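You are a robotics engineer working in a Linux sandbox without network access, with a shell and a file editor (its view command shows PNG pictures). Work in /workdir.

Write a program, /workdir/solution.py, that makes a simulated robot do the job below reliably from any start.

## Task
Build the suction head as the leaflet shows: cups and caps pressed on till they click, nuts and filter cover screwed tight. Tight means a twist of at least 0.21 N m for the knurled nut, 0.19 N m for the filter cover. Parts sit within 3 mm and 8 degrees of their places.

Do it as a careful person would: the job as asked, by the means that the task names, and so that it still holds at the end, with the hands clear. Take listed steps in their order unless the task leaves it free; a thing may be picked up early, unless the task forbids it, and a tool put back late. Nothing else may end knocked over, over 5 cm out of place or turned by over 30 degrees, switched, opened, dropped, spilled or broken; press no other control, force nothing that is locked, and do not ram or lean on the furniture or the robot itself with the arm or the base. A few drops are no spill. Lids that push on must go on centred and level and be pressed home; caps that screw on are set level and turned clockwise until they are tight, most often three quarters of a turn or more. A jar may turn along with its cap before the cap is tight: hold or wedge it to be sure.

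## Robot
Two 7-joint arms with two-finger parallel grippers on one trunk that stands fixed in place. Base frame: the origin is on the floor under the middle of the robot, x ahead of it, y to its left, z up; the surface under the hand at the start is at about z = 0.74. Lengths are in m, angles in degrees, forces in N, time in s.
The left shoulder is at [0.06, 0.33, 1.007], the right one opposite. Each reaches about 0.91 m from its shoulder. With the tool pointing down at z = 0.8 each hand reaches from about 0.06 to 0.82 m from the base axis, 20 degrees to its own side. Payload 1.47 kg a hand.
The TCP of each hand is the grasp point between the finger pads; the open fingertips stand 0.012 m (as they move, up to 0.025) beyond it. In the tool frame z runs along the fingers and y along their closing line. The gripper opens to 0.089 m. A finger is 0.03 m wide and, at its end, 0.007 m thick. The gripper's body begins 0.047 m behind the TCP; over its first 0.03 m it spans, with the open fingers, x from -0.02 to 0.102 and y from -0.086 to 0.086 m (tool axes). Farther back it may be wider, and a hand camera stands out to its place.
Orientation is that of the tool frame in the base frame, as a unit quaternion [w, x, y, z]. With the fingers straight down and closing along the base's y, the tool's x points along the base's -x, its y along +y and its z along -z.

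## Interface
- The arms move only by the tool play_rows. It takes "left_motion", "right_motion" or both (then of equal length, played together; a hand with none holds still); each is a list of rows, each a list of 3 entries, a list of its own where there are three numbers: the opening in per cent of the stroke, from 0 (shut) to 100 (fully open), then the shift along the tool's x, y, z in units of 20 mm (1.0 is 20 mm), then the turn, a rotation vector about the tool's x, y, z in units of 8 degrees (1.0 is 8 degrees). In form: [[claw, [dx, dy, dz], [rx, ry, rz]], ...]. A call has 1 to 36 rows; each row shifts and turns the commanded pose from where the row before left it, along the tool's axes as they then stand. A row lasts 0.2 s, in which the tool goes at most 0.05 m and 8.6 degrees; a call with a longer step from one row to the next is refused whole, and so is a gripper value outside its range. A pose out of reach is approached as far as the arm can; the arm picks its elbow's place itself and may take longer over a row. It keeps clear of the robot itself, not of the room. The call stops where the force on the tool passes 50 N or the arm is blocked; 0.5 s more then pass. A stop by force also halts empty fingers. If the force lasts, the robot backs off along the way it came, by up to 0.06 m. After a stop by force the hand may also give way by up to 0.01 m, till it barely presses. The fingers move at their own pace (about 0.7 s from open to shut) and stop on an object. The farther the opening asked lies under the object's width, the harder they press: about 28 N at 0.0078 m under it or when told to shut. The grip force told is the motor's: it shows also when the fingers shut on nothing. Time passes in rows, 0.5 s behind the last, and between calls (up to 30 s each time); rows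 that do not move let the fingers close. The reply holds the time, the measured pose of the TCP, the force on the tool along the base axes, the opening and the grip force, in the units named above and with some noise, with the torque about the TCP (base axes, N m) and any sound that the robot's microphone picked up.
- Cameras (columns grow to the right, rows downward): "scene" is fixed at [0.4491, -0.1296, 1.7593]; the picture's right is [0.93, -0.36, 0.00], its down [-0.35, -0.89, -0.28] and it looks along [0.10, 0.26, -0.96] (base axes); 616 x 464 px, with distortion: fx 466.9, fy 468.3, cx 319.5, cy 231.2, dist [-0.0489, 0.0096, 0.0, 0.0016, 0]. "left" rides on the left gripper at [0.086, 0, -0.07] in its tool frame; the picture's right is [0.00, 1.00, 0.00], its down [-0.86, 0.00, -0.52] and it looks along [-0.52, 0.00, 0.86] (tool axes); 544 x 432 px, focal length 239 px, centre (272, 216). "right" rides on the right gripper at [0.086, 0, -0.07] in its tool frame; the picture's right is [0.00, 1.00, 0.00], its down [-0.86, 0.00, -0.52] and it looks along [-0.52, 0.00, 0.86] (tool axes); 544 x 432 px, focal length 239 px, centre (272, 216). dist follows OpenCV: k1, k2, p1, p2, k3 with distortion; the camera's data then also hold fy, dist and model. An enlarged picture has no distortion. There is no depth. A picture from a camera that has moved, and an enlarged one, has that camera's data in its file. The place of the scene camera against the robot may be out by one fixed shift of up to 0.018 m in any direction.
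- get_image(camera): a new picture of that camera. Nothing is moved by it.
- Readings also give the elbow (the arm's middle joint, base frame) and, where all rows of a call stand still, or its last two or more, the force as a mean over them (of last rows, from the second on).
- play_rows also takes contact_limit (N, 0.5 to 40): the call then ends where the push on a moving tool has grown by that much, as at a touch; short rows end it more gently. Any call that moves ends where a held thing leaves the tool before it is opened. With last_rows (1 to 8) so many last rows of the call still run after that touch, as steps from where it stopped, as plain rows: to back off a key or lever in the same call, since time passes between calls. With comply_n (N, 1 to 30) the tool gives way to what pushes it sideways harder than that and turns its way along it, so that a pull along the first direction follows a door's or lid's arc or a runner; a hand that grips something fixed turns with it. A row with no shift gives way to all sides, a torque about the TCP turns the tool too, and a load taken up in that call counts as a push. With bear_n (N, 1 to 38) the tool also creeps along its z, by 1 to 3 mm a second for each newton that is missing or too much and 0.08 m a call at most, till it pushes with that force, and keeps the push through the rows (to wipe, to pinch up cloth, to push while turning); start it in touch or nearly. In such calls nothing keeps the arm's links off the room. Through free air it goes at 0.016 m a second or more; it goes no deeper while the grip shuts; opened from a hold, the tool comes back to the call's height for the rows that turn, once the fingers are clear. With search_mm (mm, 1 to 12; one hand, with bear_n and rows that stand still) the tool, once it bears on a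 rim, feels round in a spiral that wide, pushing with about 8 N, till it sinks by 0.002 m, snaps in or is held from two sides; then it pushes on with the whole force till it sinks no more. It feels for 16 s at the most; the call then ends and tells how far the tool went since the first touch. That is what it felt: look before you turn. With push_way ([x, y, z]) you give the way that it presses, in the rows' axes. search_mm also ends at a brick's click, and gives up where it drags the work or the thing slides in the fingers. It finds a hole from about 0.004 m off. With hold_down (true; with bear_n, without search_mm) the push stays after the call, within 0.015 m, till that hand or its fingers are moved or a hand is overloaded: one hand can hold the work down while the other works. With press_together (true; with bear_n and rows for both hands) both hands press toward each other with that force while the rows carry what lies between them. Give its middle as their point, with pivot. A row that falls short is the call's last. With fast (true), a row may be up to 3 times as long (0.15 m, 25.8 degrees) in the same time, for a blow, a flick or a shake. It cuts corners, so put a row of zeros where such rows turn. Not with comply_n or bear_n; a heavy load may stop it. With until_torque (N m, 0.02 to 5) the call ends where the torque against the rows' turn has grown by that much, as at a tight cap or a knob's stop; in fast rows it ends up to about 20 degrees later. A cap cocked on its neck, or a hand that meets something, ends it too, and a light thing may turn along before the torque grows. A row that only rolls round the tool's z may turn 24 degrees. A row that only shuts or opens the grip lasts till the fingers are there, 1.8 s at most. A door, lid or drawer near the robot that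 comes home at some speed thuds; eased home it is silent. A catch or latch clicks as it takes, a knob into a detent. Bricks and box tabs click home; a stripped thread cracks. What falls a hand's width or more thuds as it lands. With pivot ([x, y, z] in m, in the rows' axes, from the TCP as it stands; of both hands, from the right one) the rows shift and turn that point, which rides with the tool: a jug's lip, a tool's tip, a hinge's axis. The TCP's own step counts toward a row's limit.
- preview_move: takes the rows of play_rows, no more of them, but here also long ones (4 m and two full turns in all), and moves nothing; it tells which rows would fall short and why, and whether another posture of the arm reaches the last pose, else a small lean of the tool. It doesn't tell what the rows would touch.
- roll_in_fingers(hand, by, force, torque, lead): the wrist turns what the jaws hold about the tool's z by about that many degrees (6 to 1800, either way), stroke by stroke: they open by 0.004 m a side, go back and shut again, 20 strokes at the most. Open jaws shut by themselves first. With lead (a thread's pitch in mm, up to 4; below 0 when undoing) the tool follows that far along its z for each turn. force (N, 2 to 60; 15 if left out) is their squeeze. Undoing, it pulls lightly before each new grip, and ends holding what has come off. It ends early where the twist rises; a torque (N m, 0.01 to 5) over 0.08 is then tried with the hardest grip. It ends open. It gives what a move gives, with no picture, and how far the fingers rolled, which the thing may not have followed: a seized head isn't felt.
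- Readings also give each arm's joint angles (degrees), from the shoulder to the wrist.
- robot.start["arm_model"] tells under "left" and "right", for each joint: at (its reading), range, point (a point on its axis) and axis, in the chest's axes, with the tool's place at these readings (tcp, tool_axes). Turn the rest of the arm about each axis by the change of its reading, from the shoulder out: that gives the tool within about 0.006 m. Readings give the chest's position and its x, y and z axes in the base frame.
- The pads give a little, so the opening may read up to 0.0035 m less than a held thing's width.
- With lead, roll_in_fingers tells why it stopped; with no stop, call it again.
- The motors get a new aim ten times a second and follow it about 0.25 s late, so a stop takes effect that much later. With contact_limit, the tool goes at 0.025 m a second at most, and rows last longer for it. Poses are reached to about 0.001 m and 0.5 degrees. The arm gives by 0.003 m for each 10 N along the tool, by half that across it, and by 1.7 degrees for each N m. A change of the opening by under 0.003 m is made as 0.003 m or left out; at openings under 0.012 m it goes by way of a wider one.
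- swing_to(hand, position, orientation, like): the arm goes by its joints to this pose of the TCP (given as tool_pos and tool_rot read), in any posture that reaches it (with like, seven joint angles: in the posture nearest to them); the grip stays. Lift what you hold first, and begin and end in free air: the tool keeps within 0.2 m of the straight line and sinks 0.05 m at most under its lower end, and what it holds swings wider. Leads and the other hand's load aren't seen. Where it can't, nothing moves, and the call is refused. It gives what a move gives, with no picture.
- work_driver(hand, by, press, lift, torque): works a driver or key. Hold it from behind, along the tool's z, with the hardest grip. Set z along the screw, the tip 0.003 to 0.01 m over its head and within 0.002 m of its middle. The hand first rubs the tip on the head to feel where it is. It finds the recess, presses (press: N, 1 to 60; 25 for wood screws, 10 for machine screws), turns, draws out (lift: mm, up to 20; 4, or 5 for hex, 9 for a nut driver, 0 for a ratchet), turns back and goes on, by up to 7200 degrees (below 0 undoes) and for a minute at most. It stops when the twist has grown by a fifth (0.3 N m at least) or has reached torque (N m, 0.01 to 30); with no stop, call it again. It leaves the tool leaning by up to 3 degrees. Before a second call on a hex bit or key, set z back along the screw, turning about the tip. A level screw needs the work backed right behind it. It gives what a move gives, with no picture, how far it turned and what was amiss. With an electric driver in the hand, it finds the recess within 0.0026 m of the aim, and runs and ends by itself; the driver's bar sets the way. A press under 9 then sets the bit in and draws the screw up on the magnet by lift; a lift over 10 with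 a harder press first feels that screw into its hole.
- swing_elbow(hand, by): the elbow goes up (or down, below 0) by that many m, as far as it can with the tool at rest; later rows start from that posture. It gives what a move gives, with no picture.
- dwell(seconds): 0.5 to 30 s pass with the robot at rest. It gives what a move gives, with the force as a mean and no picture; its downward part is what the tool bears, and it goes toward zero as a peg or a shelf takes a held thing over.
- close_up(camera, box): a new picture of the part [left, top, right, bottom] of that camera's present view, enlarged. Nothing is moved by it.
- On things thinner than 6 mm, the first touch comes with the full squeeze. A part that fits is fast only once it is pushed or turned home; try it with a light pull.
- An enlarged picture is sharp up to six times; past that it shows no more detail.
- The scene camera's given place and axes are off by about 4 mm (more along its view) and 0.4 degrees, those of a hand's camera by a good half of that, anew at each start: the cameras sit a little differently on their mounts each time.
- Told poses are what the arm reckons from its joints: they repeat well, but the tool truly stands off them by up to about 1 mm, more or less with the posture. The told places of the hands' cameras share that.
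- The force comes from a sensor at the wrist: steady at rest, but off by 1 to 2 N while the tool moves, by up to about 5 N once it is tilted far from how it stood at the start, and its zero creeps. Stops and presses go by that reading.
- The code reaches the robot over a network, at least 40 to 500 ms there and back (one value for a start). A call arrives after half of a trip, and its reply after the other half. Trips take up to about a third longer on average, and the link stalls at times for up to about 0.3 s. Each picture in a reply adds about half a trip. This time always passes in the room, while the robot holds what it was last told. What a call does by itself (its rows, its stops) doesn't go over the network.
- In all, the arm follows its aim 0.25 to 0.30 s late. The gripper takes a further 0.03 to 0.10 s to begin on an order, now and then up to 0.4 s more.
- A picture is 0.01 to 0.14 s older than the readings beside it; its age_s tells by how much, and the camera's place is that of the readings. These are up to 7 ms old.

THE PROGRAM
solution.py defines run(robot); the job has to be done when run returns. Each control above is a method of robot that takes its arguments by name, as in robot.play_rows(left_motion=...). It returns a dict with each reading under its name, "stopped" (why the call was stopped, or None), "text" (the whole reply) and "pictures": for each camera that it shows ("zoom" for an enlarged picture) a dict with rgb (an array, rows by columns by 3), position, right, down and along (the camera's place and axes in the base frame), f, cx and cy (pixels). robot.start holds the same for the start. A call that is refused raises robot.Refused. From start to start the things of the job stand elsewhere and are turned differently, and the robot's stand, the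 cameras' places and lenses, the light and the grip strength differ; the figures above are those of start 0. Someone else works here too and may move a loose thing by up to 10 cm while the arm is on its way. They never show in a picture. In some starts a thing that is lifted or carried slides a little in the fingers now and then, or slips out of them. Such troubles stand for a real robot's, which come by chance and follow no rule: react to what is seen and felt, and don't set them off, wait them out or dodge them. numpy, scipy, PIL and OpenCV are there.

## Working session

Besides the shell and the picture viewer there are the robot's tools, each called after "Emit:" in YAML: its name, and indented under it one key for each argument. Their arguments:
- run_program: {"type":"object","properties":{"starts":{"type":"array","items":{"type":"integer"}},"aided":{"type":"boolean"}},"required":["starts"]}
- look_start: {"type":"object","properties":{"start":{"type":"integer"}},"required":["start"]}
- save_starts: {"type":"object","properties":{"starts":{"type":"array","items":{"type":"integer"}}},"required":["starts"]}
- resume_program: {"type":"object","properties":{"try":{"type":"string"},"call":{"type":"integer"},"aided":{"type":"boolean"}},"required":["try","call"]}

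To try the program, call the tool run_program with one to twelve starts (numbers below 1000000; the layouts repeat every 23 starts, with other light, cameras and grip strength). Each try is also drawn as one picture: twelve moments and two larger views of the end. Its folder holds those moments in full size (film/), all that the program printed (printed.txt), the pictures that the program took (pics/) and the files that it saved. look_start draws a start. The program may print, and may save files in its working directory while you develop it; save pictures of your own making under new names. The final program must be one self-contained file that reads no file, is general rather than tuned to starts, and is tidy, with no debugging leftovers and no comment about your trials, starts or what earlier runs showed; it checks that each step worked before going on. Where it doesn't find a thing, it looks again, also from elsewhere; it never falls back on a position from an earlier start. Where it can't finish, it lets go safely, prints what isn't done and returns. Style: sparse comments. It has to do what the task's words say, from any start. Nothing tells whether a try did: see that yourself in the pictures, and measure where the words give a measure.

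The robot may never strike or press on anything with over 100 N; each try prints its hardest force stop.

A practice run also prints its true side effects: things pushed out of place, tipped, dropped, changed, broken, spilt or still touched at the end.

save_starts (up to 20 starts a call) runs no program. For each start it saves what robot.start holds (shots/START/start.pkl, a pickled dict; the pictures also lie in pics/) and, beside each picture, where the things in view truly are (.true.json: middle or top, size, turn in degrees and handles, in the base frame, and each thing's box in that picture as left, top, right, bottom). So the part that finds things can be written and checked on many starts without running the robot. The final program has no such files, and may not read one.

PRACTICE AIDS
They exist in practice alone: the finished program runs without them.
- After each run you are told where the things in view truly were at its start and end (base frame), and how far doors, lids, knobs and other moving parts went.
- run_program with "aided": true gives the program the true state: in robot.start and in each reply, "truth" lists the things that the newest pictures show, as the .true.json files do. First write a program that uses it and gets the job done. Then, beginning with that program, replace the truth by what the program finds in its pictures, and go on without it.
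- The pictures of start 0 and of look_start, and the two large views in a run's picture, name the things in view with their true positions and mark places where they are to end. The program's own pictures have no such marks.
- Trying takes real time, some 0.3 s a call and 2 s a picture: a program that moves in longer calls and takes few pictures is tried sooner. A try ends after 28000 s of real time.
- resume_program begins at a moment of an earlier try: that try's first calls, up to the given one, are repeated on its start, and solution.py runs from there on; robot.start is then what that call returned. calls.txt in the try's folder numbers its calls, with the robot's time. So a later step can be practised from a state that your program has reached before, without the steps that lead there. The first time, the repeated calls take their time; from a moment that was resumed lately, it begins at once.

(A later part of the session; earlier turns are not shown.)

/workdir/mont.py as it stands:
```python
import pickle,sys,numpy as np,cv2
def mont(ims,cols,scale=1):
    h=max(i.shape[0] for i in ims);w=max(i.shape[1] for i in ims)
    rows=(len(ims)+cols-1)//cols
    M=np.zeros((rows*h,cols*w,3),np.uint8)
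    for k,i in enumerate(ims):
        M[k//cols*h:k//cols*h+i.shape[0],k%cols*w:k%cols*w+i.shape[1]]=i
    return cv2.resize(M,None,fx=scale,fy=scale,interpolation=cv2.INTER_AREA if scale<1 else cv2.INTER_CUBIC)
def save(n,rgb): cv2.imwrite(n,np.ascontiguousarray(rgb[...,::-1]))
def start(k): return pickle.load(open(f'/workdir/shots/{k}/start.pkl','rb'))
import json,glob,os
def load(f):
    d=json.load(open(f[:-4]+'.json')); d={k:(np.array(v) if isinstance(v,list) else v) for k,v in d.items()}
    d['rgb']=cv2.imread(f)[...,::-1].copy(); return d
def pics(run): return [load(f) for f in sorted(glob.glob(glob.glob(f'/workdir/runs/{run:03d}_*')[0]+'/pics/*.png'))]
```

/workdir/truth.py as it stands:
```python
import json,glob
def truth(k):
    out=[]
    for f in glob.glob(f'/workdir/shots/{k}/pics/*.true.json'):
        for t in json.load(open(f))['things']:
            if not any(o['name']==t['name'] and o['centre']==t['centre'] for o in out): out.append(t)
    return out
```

View /workdir/view/a.png

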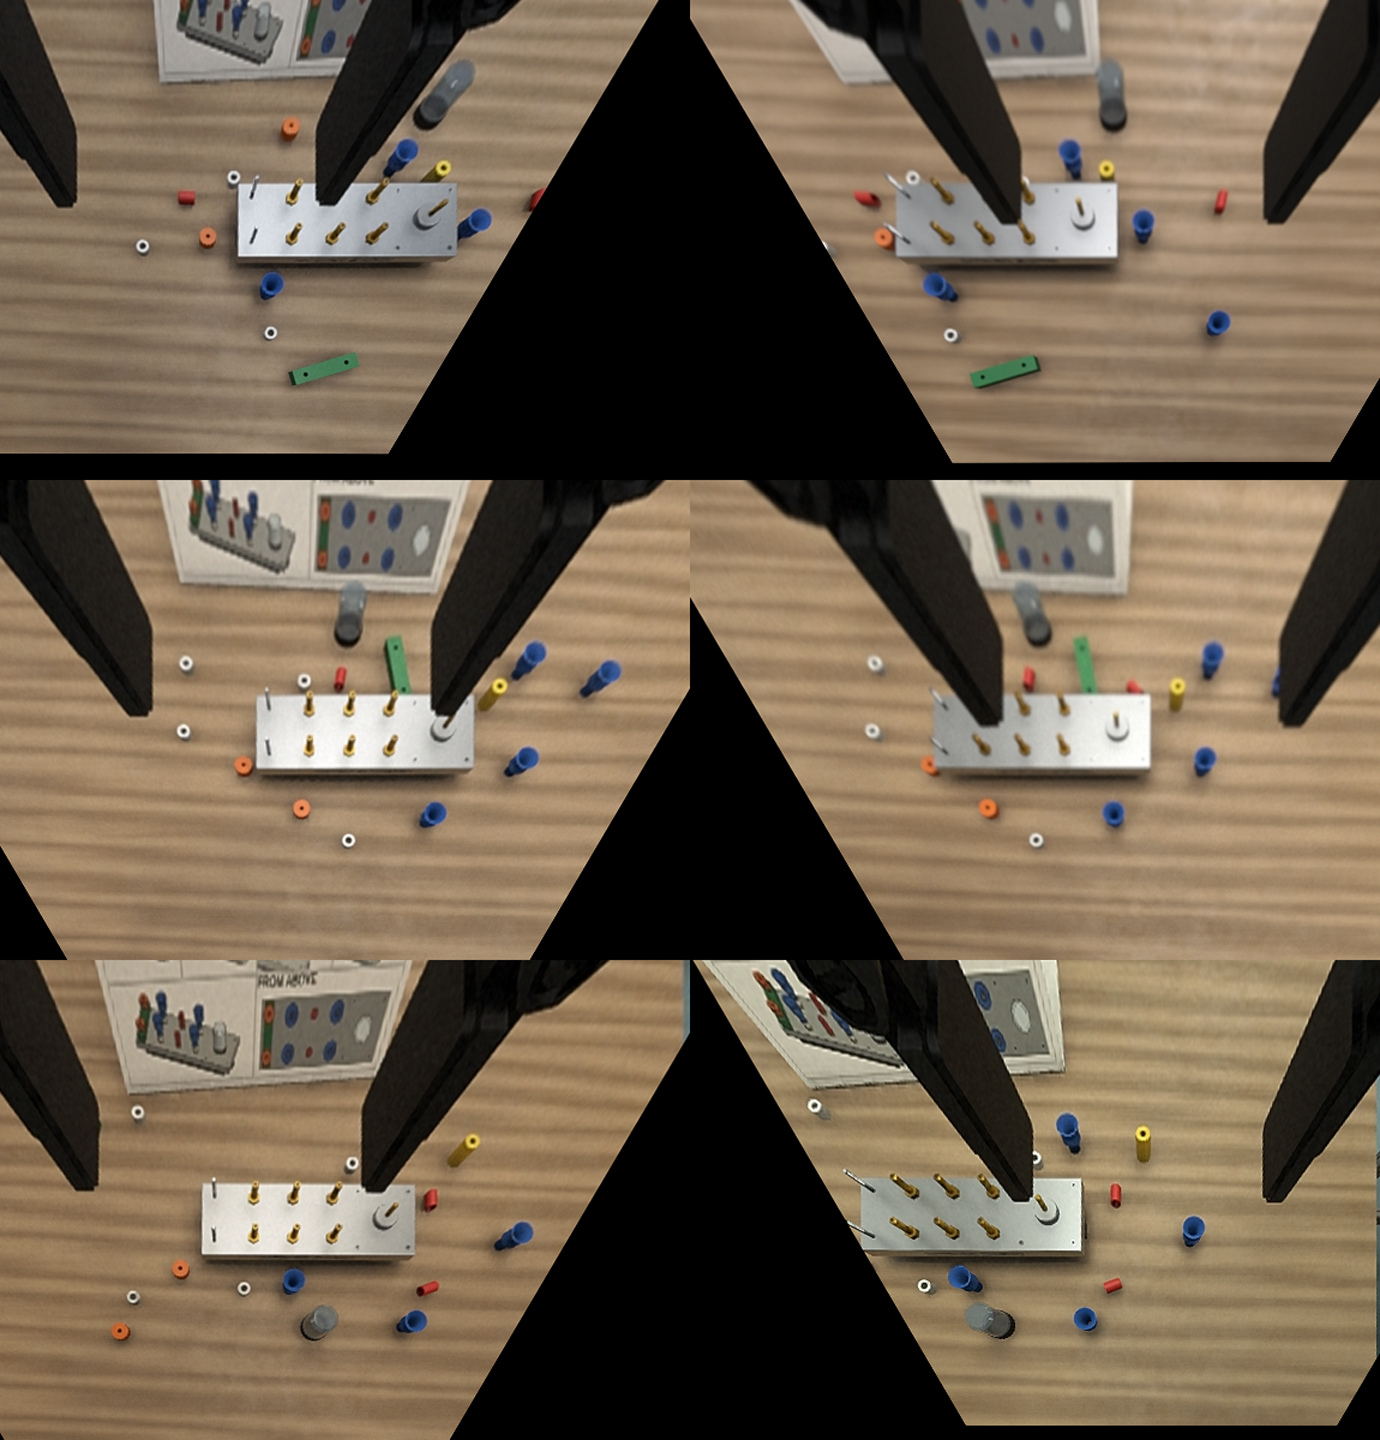

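View /workdir/view/b.png

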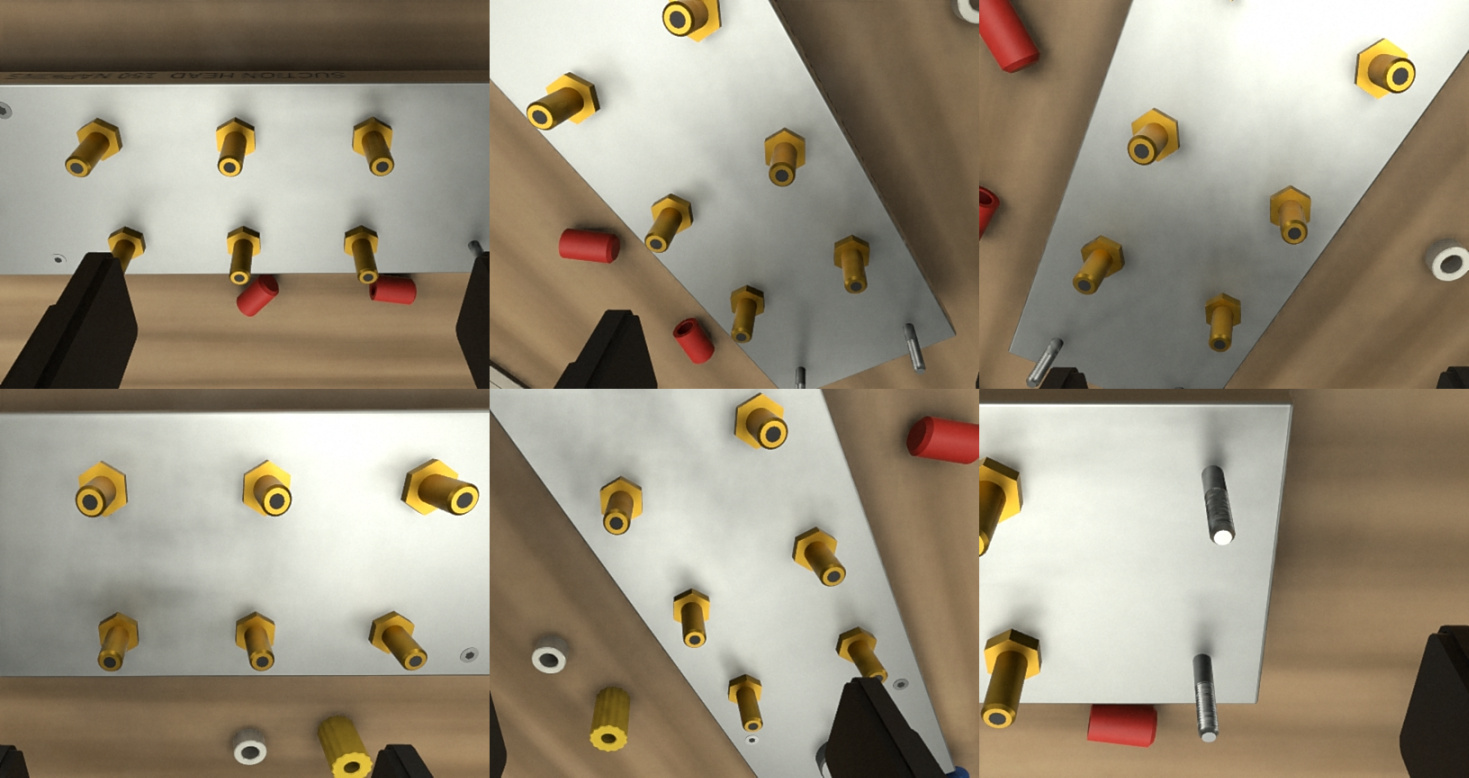

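```bash
mkdir -p /workdir/src && cd /workdir && cat > src/a_head.py <<'EOF'
"""Builds the suction head: stop bar, nuts, caps, spacer rings, cups, air filter, filter cover."""
import itertools
from dataclasses import dataclass, replace
from functools import cached_property, lru_cache

import cv2
import numpy as np
from scipy import ndimage
from scipy.optimize import least_squares
from scipy.spatial.transform import Rotation

TABLE = 0.74
UP = np.array([0.0, 0.0, 1.0])
STROKE = 0.0888
FINGERTIP = 0.025
CAMERA = np.array([0.086, 0.0, -0.0707])
CAMERA_AXES = np.array([[0, -0.855, -0.518], [1, 0, 0], [0, -0.518, 0.855]])

# The manifold plate, measured from the middle of its six nipples; heights are in the base frame.
NIPPLES = np.array([(x, y) for y in (0, 0.06, -0.06) for x in (0.03, -0.03)])
STUDS = np.array([(0.034, 0.12), (-0.034, 0.12)])
PIN = np.array([0.0, -0.14])
PLATE_LOW, PLATE_HIGH = np.array([-0.054, -0.1875]), np.array([0.054, 0.139])
PLATE_TOP = 0.778
NIPPLE_TIP = 0.8055
PIN_TIP = 0.809


class Retry(Exception):
    """A step went wrong in a way that a fresh look and another go may mend."""


class GiveUp(Exception):
    """The job cannot be finished."""


def about(axis, degrees):
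    return Rotation.from_euler(axis, degrees, degrees=True).as_matrix()


@lru_cache(maxsize=4096)
def facing(yaw, lean=0):
    """Tool pointing down, camera on the -x side at yaw 0; a positive lean raises the camera."""
    return about('z', yaw) @ np.diag([-1.0, 1, -1]) @ about('y', lean)


def bearing(v):
    return float(np.degrees(np.arctan2(v[1], v[0])))


def angle_between(a, b):
    return float(np.degrees(np.arccos(np.clip((np.trace(a.T @ b) - 1) / 2, -1, 1))))


def norm(v):
    return np.linalg.norm(v, axis=-1)


def grid(*axes):
    return np.array(list(itertools.product(*axes)), float)


def revolve(profile, n=32):
    a = np.arange(n) * 2 * np.pi / n
    return np.vstack([np.c_[r * np.cos(a), r * np.sin(a), np.full(n, z)] for r, z in profile])


@dataclass(eq=False)
class Kind:
    name: str
    count: int
    width: float
    height: float
    hue: tuple              # range of the colour's direction from that of the table, degrees
    strength: tuple         # range of its distance from that of the table
    hold_at: float          # height of the fingertips over the part's underside
    outer: np.ndarray
    inner: np.ndarray = None    # what always shows, where the rest may blend into the table
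    sided: bool = False
    screws: bool = False


PALE = dict(hue=(95, 175), strength=(0.13, 0.55))
BAR = Kind('stop bar', 1, 0.024, 0.016, (165, 240), (0.3, 9), 0.002,
           grid((-0.053, 0.053), (-0.012, 0.012), (-0.008, 0.008)))
NUT = Kind('knurled nut', 2, 0.028, 0.017, (-66, -8), (0.24, 9), 0.004,
           revolve([(0.008, -0.0085), (0.014, -0.0035), (0.014, 0.0085)]), sided=True, screws=True)
CAP = Kind('blanking cap', 2, 0.017, 0.027, (-8, 45), (0.38, 9), 0.010,
           revolve([(0.0085, -0.0135), (0.0085, 0.0115), (0.0065, 0.0135)]), sided=True)
RING = Kind('spacer ring', 4, 0.020, 0.012, hold_at=0.002, **PALE,
            outer=revolve([(0.01, -0.006), (0.01, 0.006)]), inner=revolve([(0.01, 0.006)]))
CUP = Kind('suction cup', 4, 0.034, 0.034, (105, 165), (0.58, 9), 0.009,
           revolve([(0.0095, -0.017), (0.0145, -0.002), (0.017, 0.017)]), sided=True)
FILTER = Kind('air filter', 1, 0.023, 0.034, (-120, -66), (0.35, 9), 0.015,
              revolve([(0.0115, -0.017), (0.0115, 0.017)]))
COVER = Kind('filter cover', 1, 0.046, 0.053, hold_at=0.020, sided=True, screws=True, **PALE,
             outer=revolve([(0.023, -0.0265), (0.023, -0.0125), (0.021, 0.021), (0.017, 0.0265)]),
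             inner=revolve([(0.0225, -0.0265), (0.0225, -0.0125), (0.017, 0.0265)]))
KINDS = (BAR, NUT, CAP, RING, CUP, FILTER, COVER)


@dataclass(eq=False)
class Part:
    kind: Kind
    centre: np.ndarray
    frame: np.ndarray       # z along the part's axis, x along the bar
    doubt: float = 0.0

    def points(self, model=None):
        return self.centre + (self.kind.outer if model is None else model) @ self.frame.T

    def moved(self, p, R):
        return replace(self, centre=p + R @ self.centre, frame=R @ self.frame)

    def seen_from(self, p, R):
        return self.moved(-R.T @ p, R.T)

    @property
    def lying(self):
        return abs(self.frame[2, 2]) < 0.7

    @property
    def ready(self):
        return not self.lying and (self.frame[2, 2] > 0 or not self.kind.sided)

    @property
    def bottom(self):
        return self.points()[:, 2].min()

    def posts(self):
        """Upright cylinders (x, y, radius, top) that cover the part."""
        top, r = self.points()[:, 2].max(), self.kind.width / 2
        if self.kind is BAR:
            line, r = np.outer(np.linspace(-0.046, 0.046, 9), self.frame[:, 0]), r + 0.0015
        elif self.lying:
            line = np.outer(np.array([-1, 0, 1]) * max(self.kind.height / 2 - r / 2, 0), self.frame[:, 2])
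            r += 0.001
        else:
            line = np.zeros((1, 3))
        return [(x, y, r, top) for x, y, _ in self.centre + line]


def resting(kind, xy, yaw, tip, floor):
    """A part on a level surface, tipped over by 0, 90 or 180 degrees."""
    frame = about('z', yaw) @ about('x' if kind is BAR else 'y', tip)
    return Part(kind, np.array([xy[0], xy[1], floor - (kind.outer @ frame[2]).min()]), frame)


@dataclass
class Plate:
    xy: np.ndarray
    yaw: float

    @cached_property
    def frame(self):
        return about('z', self.yaw)

    def at(self, local, z):
        xy = self.xy + np.asarray(local) @ self.frame[:2, :2].T
        return np.concatenate([xy, np.full(xy.shape[:-1] + (1,), z)], axis=-1)

    def outside(self, points):
        """Level distance from the plate's edge."""
        local = (points[..., :2] - self.xy) @ self.frame[:2, :2]
        return norm(np.maximum(np.maximum(PLATE_LOW - local, local - PLATE_HIGH), 0))

    def block(self):
        corners = grid(*zip(PLATE_LOW, PLATE_HIGH))
        return np.vstack([self.at(corners, PLATE_TOP), self.at(corners, PLATE_TOP - 0.015)])


@dataclass
class Leaflet:
    ends: np.ndarray        # of its lower edge, right to left

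    @cached_property
    def axes(self):
        along = (self.ends[1] - self.ends[0]) / norm(self.ends[1] - self.ends[0])
        return along, np.cross(along, UP)

    def distance(self, points):
        along, back = self.axes
        d = points - self.ends[0]
        side = np.maximum(-d @ along, (points - self.ends[1]) @ along)
        front = d[:, 2] * np.sin(np.radians(25)) - d @ back * np.cos(np.radians(25))
        return np.hypot(np.maximum(side, 0), np.maximum(front, 0))

    def sheet(self):
        return np.vstack([self.ends, self.ends + 0.12 * self.axes[1] + 0.17 * UP,
                          self.ends + 0.2 * self.axes[1]])


EOF
cat > src/b_vision.py <<'EOF'
# ---------------------------------------------------------------- seeing

WAYS = np.array([(np.cos(a), np.sin(a)) for a in np.arange(32) * np.pi / 16])


def finger_boxes(gap):
    tip = FINGERTIP - 0.013 * (max(gap - 0.025, 0) / 0.064) ** 2
    y = gap / 2
    for s in (-1, 1):
        yield grid((-0.015, 0.015), (s * y, s * (y + 0.007)), (tip - 0.014, tip))
        yield grid((-0.015, 0.015), (s * y, s * (y + 0.0135)), (tip - 0.04, tip - 0.014))
        yield np.vstack([grid((-0.02, 0.02), (s * y, s * (y + 0.022)), (tip - 0.034,)),
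                         grid((-0.02, 0.02), (0, s * (y + 0.05)), (-0.05,))])


class Camera:
    """A hand camera: the error of its mount and the colour that the table has in it."""

    def __init__(self):
        self.mount = np.zeros(6)
        self.slack = 0.006
        self.wood = None


class View:
    def __init__(self, picture, camera, tool, gap):
        self.picture, self.camera, self.tool, self.gap = picture, camera, tool, gap
        self.f = float(picture['f'])
        self.middle = np.array([picture['cx'], picture['cy']]) - 0.5
        self.shape = picture['rgb'].shape[:2]
        self.pixel = max(1.0, self.f / 400)
        self.remount(camera.mount)

    def remount(self, mount):
        axes = np.array([self.picture[k] for k in ('right', 'down', 'along')], float).T
        self.position = np.array(self.picture['position']) + axes @ mount[3:]
        self.axes = axes @ Rotation.from_rotvec(mount[:3]).as_matrix()

    def project(self, points):
        d = (points - self.position) @ self.axes
        return self.middle + self.f * d[..., :2] / np.maximum(d[..., 2:], 0.01)

    def hit(self, uv, z):
        d = ((uv - self.middle) / self.f) @ self.axes[:, :2].T + self.axes[:, 2]
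        return self.position + d * (z - self.position[2]) / np.minimum(d[..., 2:], -0.01)

    def scale(self, point):
        """Metres per pixel at that point."""
        return max((point - self.position) @ self.axes[:, 2], 0.01) / self.f

    def sample(self, image, points, outside=0):
        u, v = np.moveaxis(np.rint(self.project(points)).astype(int), -1, 0)
        h, w = self.shape
        inside = (u >= 0) & (u < w) & (v >= 0) & (v < h)
        return np.where(inside, image[v.clip(0, h - 1), u.clip(0, w - 1)], outside)

    def cover(self, solids, grow=0.0):
        """Mask of the convex hulls of these point sets, each widened by `grow` metres."""
        mask = np.zeros(self.shape, np.uint8)
        for points in solids:
            hull = cv2.convexHull(np.rint(self.project(points).clip(-9000, 9000)).astype(np.int32))
            cv2.fillConvexPoly(mask, hull, 1)
            width = int(2 * grow / self.scale(points.mean(0)))
            if width:
                cv2.polylines(mask, [hull], True, 1, min(width, 250))
        return mask > 0

    @cached_property
    def logs(self):
        smooth = cv2.GaussianBlur(self.picture['rgb'].astype(np.float32), (0, 0), 0.6 * self.pixel)
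        r, g, b = np.moveaxis(np.log(smooth + 5), -1, 0)
        return np.dstack([r - g, b - g, g])

    def table_colour(self):
        return np.median(self.logs[~self.fingers()], axis=0)

    @cached_property
    def tint(self):
        d = self.logs - self.camera.wood
        return np.degrees(np.arctan2(d[..., 1], d[..., 0])), np.hypot(d[..., 0], d[..., 1])

    def coloured(self, hue, strength):
        h, s = self.tint
        return ((h - hue[0]) % 360 < hue[1] - hue[0]) & (s > strength[0]) & (s < strength[1])

    def fingers(self):
        p, R = self.tool
        return self.cover([p + box @ R.T for box in finger_boxes(self.gap)], self.camera.slack)

    def blobs(self, mask, least):
        """Pixel coordinates of each patch of at least that area, largest first."""
        size = int(2 * self.pixel)
        mask = cv2.morphologyEx(mask.astype(np.uint8), cv2.MORPH_OPEN, np.ones((size | 1,) * 2, np.uint8)) \
            if self.pixel > 1 else mask.astype(np.uint8)
        n, labels, stats, _ = cv2.connectedComponentsWithStats(mask)
        order = sorted((i for i in range(1, n) if stats[i, 4] >= least), key=lambda i: -stats[i, 4])
        return [np.argwhere(labels == i)[:, ::-1].astype(float) for i in order]


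class Outline:
    """How far a patch reaches in each direction, and where that is its own edge, not a hidden one."""

    def __init__(self, view, pixels, hidden):
        self.view = view
        hull = cv2.convexHull(pixels.astype(np.float32))[:, 0]
        reach = hull @ WAYS.T
        self.reach = reach.max(0) + 0.5
        self.middle, self.area = pixels.mean(0), len(pixels)
        hidden = cv2.dilate(np.pad(hidden, 1, constant_values=True).astype(np.uint8),
                            np.ones((int(4 * view.pixel) | 1,) * 2, np.uint8))
        u, v = hull[reach.argmax(0)].astype(int).T
        self.free = hidden[v + 1, u + 1] == 0

    def misfit(self, part, swell=0.0):
        def reach(model):
            return (self.view.project(part.points(model)) @ WAYS.T).max(0) + swell

        outer = reach(part.kind.outer)
        inner = outer if part.kind.inner is None or not part.ready else reach(part.kind.inner)
        inner = np.where(self.free, inner, -np.inf)
        return np.clip(self.reach, inner, outer) - self.reach + 0.05 * (outer - self.reach) * self.free

    def fit(self, make, start):
        """The best part from make(parameters); its doubt is the misfit that is left, in metres."""
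        blur = self.view.pixel

        def residuals(x):
            return np.append(self.misfit(make(x[:-1]), x[-1]), 1.5 * x[-1])

        x = least_squares(residuals, np.append(start, 0.0), loss='soft_l1', f_scale=blur, x_scale='jac',
                          max_nfev=25, ftol=1e-3).x
        part = make(x[:-1])
        part.doubt = np.sqrt((residuals(x) ** 2).sum() / max(self.free.sum(), 1)) * self.view.scale(part.centre)
        return part


def identify(outline, kind, floor):
    """The resting pose of this kind of part that explains the outline, or None."""
    view = outline.view
    middle = view.hit(outline.middle, floor + kind.height / 2)
    scale = view.scale(middle)
    span = (outline.reach[:16] + outline.reach[16:]) * scale
    size = norm(np.ptp(kind.outer, axis=0))
    if outline.free.sum() < 11 or not 0.3 * size < span.max() < 1.5 * size:
        return None

    def posed(tip, yaw=None):
        if yaw is None:
            return outline.fit(lambda x: resting(kind, x, 0, tip, floor), middle[:2])
        return outline.fit(lambda x: resting(kind, x[:2], x[2], tip, floor), [*middle[:2], yaw])

    long_way = bearing(view.hit(outline.middle + 5 * WAYS[span.argmax()], middle[2]) - middle)
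    limit = 0.0005 + 0.6 * scale
    if kind is BAR:
        found = [posed(0, long_way), posed(90, long_way)]
    else:
        found = [posed(0)]
        if kind.sided:
            found.append(posed(180))
        if kind is CAP or found[0].doubt > 0.6 * limit:
            turns = (0, 180) if kind is CAP else (0, 90, 180, 270) if kind.sided else (0, 90)
            found += [posed(90, long_way + turn) for turn in turns]
    best = min(found, key=lambda p: p.doubt + (0 if p.ready or kind is CAP else 0.3 * limit))
    footprint = np.minimum(*(np.ptp(view.project(best.points()), axis=0),) * 2).prod()
    if best.doubt > limit or outline.area < 0.12 * footprint:
        return None
    best.doubt += scale * (0.3 + 3 * (1 - outline.free.mean()))
    return best


def find_plate(views):
    """A first guess at the plate from its brass nipples and pin."""
    spots = []
    for view in views:
        for pixels in view.blobs(view.coloured((-120, -50), (0.3, 9)) & ~view.fingers(), 12):
            point = view.hit(pixels.mean(0), PLATE_TOP + 0.01)
            if len(pixels) * view.scale(point) ** 2 < 0.0008:
                spots.append(point[:2])
    spots = np.array(spots).reshape(-1, 2)
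    marks = np.vstack([NIPPLES, PIN])
    best, most = None, 5.0
    for a, b in itertools.permutations(spots, 2):
        if abs(norm(b - a) - 0.12) > 0.012:
            continue
        yaw = bearing(b - a) - 90
        for side in (0.03, -0.03):
            plate = Plate((a + b) / 2 + side * about('z', yaw)[:2, 0], yaw)
            off = norm(plate.at(marks, 0)[:, None, :2] - spots).min(1)
            score = np.clip(1.2 - off / 0.015, 0, 1).sum()
            if score > most:
                best, most = plate, score
    return best


def find_bores(view, plate):
    """(nipple number, pixel) of each dark bore that shows inside its brass rim."""
    brass = view.coloured((-120, -45), (0.22, 9))
    tips = plate.at(NIPPLES, NIPPLE_TIP)
    found = []
    for pixels in view.blobs(ndimage.binary_fill_holes(brass) & ~brass, 12):
        point = view.hit(pixels.mean(0), NIPPLE_TIP)
        across = 2 * np.sqrt(len(pixels) / np.pi) * view.scale(point)
        spread = np.linalg.eigvalsh(np.cov(pixels.T))
        compact = len(pixels) / (4 * np.pi * np.sqrt(spread.prod()) + 1e-9)
        i = norm(tips - point).argmin()
        if norm(tips[i] - point) < 0.016 and 0.003 < across < 0.006 and compact > 0.93 and spread[0] > 0.3 * spread[1]:
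            found.append((i, pixels.mean(0)))
    return found


def calibrate(sightings, plate):
    """Camera mount, plate and typical error in pixels from (view, bores) taken all round the plate."""
    def residuals(x):
        tips = Plate(x[6:8], x[8]).at(NIPPLES, NIPPLE_TIP)
        out = []
        for view, bores in sightings:
            view.remount(x[:6])
            out += [view.project(tips[i]) - uv for i, uv in bores]
        return np.concatenate(out + [x[:3] / 0.004 * 0.3, x[3:6] / 0.003 * 0.3])

    best = least_squares(residuals, [0] * 6 + [*plate.xy, plate.yaw], loss='soft_l1', f_scale=0.5, x_scale='jac')
    return best.x[:6], Plate(best.x[6:8], best.x[8]), np.median(np.abs(best.fun[:-6]))


def find_leaflet(views, plate):
    """The longest straight edge of paper behind the plate."""
    xs, ys = np.arange(plate.xy[0] + 0.12, 1.15, 0.002), np.arange(-0.6, 0.6, 0.005)
    points = grid(ys, xs, (TABLE,))[:, [1, 0, 2]].reshape(len(ys), len(xs), 3)
    edge = []
    for view in views:
        bright = view.logs[..., 2] > view.camera.wood[2] - 0.5
        paper = view.sample(view.coloured((90, 180), (0.08, 0.45)) & bright & ~view.fingers(), points)
        paper = ndimage.binary_opening(paper, np.ones((3, 3)))
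        edge += [points[i, row.argmax()] for i, row in enumerate(paper) if row.any() and not row[0]]
    edge = np.array(edge).reshape(-1, 3)
    best = edge[:0]
    for slope in np.arange(-0.4, 0.4, 0.01):
        offset = edge[:, 0] - slope * edge[:, 1]
        near = np.abs(offset[:, None] - offset) < 0.004
        if len(edge) and near.sum(1).max() > len(best):
            best = edge[near[near.sum(1).argmax()]]
    if len(best) < 30:
        return None
    line = np.polyfit(best[:, 1], best[:, 0], 1)
    ends = np.percentile(best[:, 1], (1, 99)) + (-0.012, 0.012)
    return Leaflet(np.c_[np.polyval(line, ends) - 0.002, ends, [TABLE] * 2])


def find_parts(view, kinds, plate, leaflet, fitted):
    """Loose parts that show in the view."""
    slack = view.camera.slack
    fingers = view.fingers()
    block = view.cover([plate.block()], slack)
    paper = view.cover([leaflet.sheet()] if leaflet else [], slack)
    pins = [plate.at(xy, 0) + revolve([(0.0105, PLATE_TOP), (0.0105, 0.784), (0.005, PIN_TIP)], 8)
            for xy in (*NIPPLES, *STUDS, PIN)]
    pins = view.cover(pins, slack)
    built = view.cover([part.points() for part in fitted], slack + 0.001)
    colours = {kind: view.coloured(kind.hue, kind.strength) for kind in (BAR, NUT, CAP, CUP, FILTER)}
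    size = int(3 * view.pixel) | 1
    for kind, mask in colours.items():
        colours[kind] = cv2.morphologyEx(mask.astype(np.uint8), cv2.MORPH_OPEN, np.ones((size, size))) > 0
    found = []
    for kind in kinds:
        others = np.any([mask for k, mask in colours.items() if k is not kind], axis=0)
        barred = fingers | built
        if kind in (RING, COVER):
            barred = barred | block | paper | pins | ndimage.binary_dilation(others, iterations=size)
        elif kind in (NUT, FILTER):
            barred = barred | pins
        for pixels in view.blobs(view.coloured(kind.hue, kind.strength) & ~barred, 20 * view.pixel ** 2)[:25]:
            above = view.hit(pixels.mean(0), PLATE_TOP + kind.width / 2)
            floor = PLATE_TOP if plate.outside(above) == 0 else TABLE
            part = identify(Outline(view, pixels, barred | others | pins | (block & (floor == TABLE))), kind, floor)
            if part is None or not (0.15 < part.centre[0] < 1.0 and abs(part.centre[1]) < 0.7):
                continue
            if leaflet is None or leaflet.distance(part.centre[None])[0] > 0.004:
                found.append(part)
    return found


EOF
cat > t_vis.py <<'EOF'
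import sys,time,collections
from mont import *
from truth import truth
exec(open('src/a_head.py').read()+open('src/b_vision.py').read())
np.set_printoptions(precision=3,suppress=True,linewidth=170)
def qR(q): return Rotation.from_quat(q,scalar_first=True).as_matrix()
plates={}
for k in map(int,sys.argv[1:]):
    s=start(k); V=[]; t0=time.time()
    for h in ('left','right'):
        c=Camera(); v=View(s['pictures'][h],c,(np.array(s[h+'_tool_pos']),qR(s[h+'_tool_rot'])),.0888); c.wood=v.table_colour(); V.append(v)
    pl=find_plate(V)
    if pl is None: print(k,'no plate'); continue
    lf=find_leaflet(V,pl); T=truth(k)
    F=[p for v in V for p in find_parts(v,KINDS,pl,lf,[])]
    bad=[];err=[];got=set()
    for p in F:
        d=[(norm(p.centre[:2]-np.array(t['centre'][:2])),i) for i,t in enumerate(T) if t['name']==p.kind.name]
        if not d or min(d)[0]>.015: bad.append((p.kind.name,p.centre))
        else:
            got.add(min(d)[1]); err.append(min(d)[0])
            if p.lying!=(p.kind is CAP) or (p.kind is not CAP and not p.ready): bad.append(('pose',p.kind.name,round(p.frame[2,2])))
    print(k,pl.xy,round(pl.yaw,1),None if lf is None else lf.ends[:,:2].ravel(),'%.1fs'%(time.time()-t0),len(got),'err %.1f'%(1e3*max(err)),'miss',[t['name'].split()[-1] for i,t in enumerate(T) if i not in got and 'leaf' not in t['name']],bad)
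EOF
python t_vis.py $(seq 0 22)
```

```text
0 [0.651 0.076] -0.5 [ 0.9   -0.092  0.894  0.342] 1.5s 14 err 7.4 miss ['cap'] [('pose', 'filter cover', 0)]
1 no plate
2 [0.602 0.123] 0.7 [ 0.831 -0.043  0.866  0.399] 1.4s 15 err 12.3 miss [] [('pose', 'filter cover', 0)]
3 [ 0.594 -0.026] -179.9 [ 0.816 -0.157  0.886  0.272] 0.9s 13 err 6.2 miss ['ring', 'nut'] []
4 [0.596 0.022] 1.6 [ 0.819 -0.213  0.866  0.218] 1.5s 15 err 11.2 miss [] []
5 [0.599 0.029] -0.1 [ 0.857 -0.132  0.88   0.307] 0.9s 14 err 13.5 miss ['cap'] []
6 no plate
7 [ 0.598 -0.025] -182.7 [ 0.855 -0.328  0.859  0.109] 1.4s 15 err 8.8 miss [] []
8 no plate
9 [0.599 0.024] -0.2 [ 0.886 -0.297  0.832  0.127] 1.0s 14 err 8.4 miss ['bar'] []
10 [0.592 0.028] 0.7 [ 0.857 -0.224  0.862  0.199] 0.9s 15 err 9.5 miss [] []
11 [0.592 0.125] 0.3 [0.851 0.021 0.83  0.379] 1.2s 13 err 11.1 miss ['ring', 'bar'] []
12 no plate
13 [ 0.595 -0.026] 1.4 [ 0.881 -0.358  0.824  0.073] 1.0s 13 err 4.8 miss ['ring', 'cap'] []
14 no plate
15 [ 0.599 -0.026] -180.8 [ 0.828 -0.303  0.813  0.133] 1.7s 12 err 10.9 miss ['ring', 'cap', 'nut'] []
16 no plate
17 no plate
18 [0.595 0.075] -179.9 [ 0.853 -0.102  0.867  0.337] 1.2s 15 err 5.8 miss [] [('pose', 'filter cover', 0)]
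19 [0.595 0.022] -179.2 [ 0.853 -0.172  0.837  0.257] 1.2s 15 err 7.3 miss [] []
20 no plate
21 [0.596 0.124] 0.6 [ 0.877 -0.404  0.868  0.269] 1.9s 14 err 5.8 miss ['nut'] [('pose', 'suction cup', 0), ('air filter', array([0.391, 0.137, 0.757]))]
22 [0.597 0.024] -0.6 [ 0.863 -0.272  0.876  0.167] 1.4s 14 err 8.8 miss ['cap'] [('filter cover', array([ 0.748, -0.3  ,  0.766]))]
```

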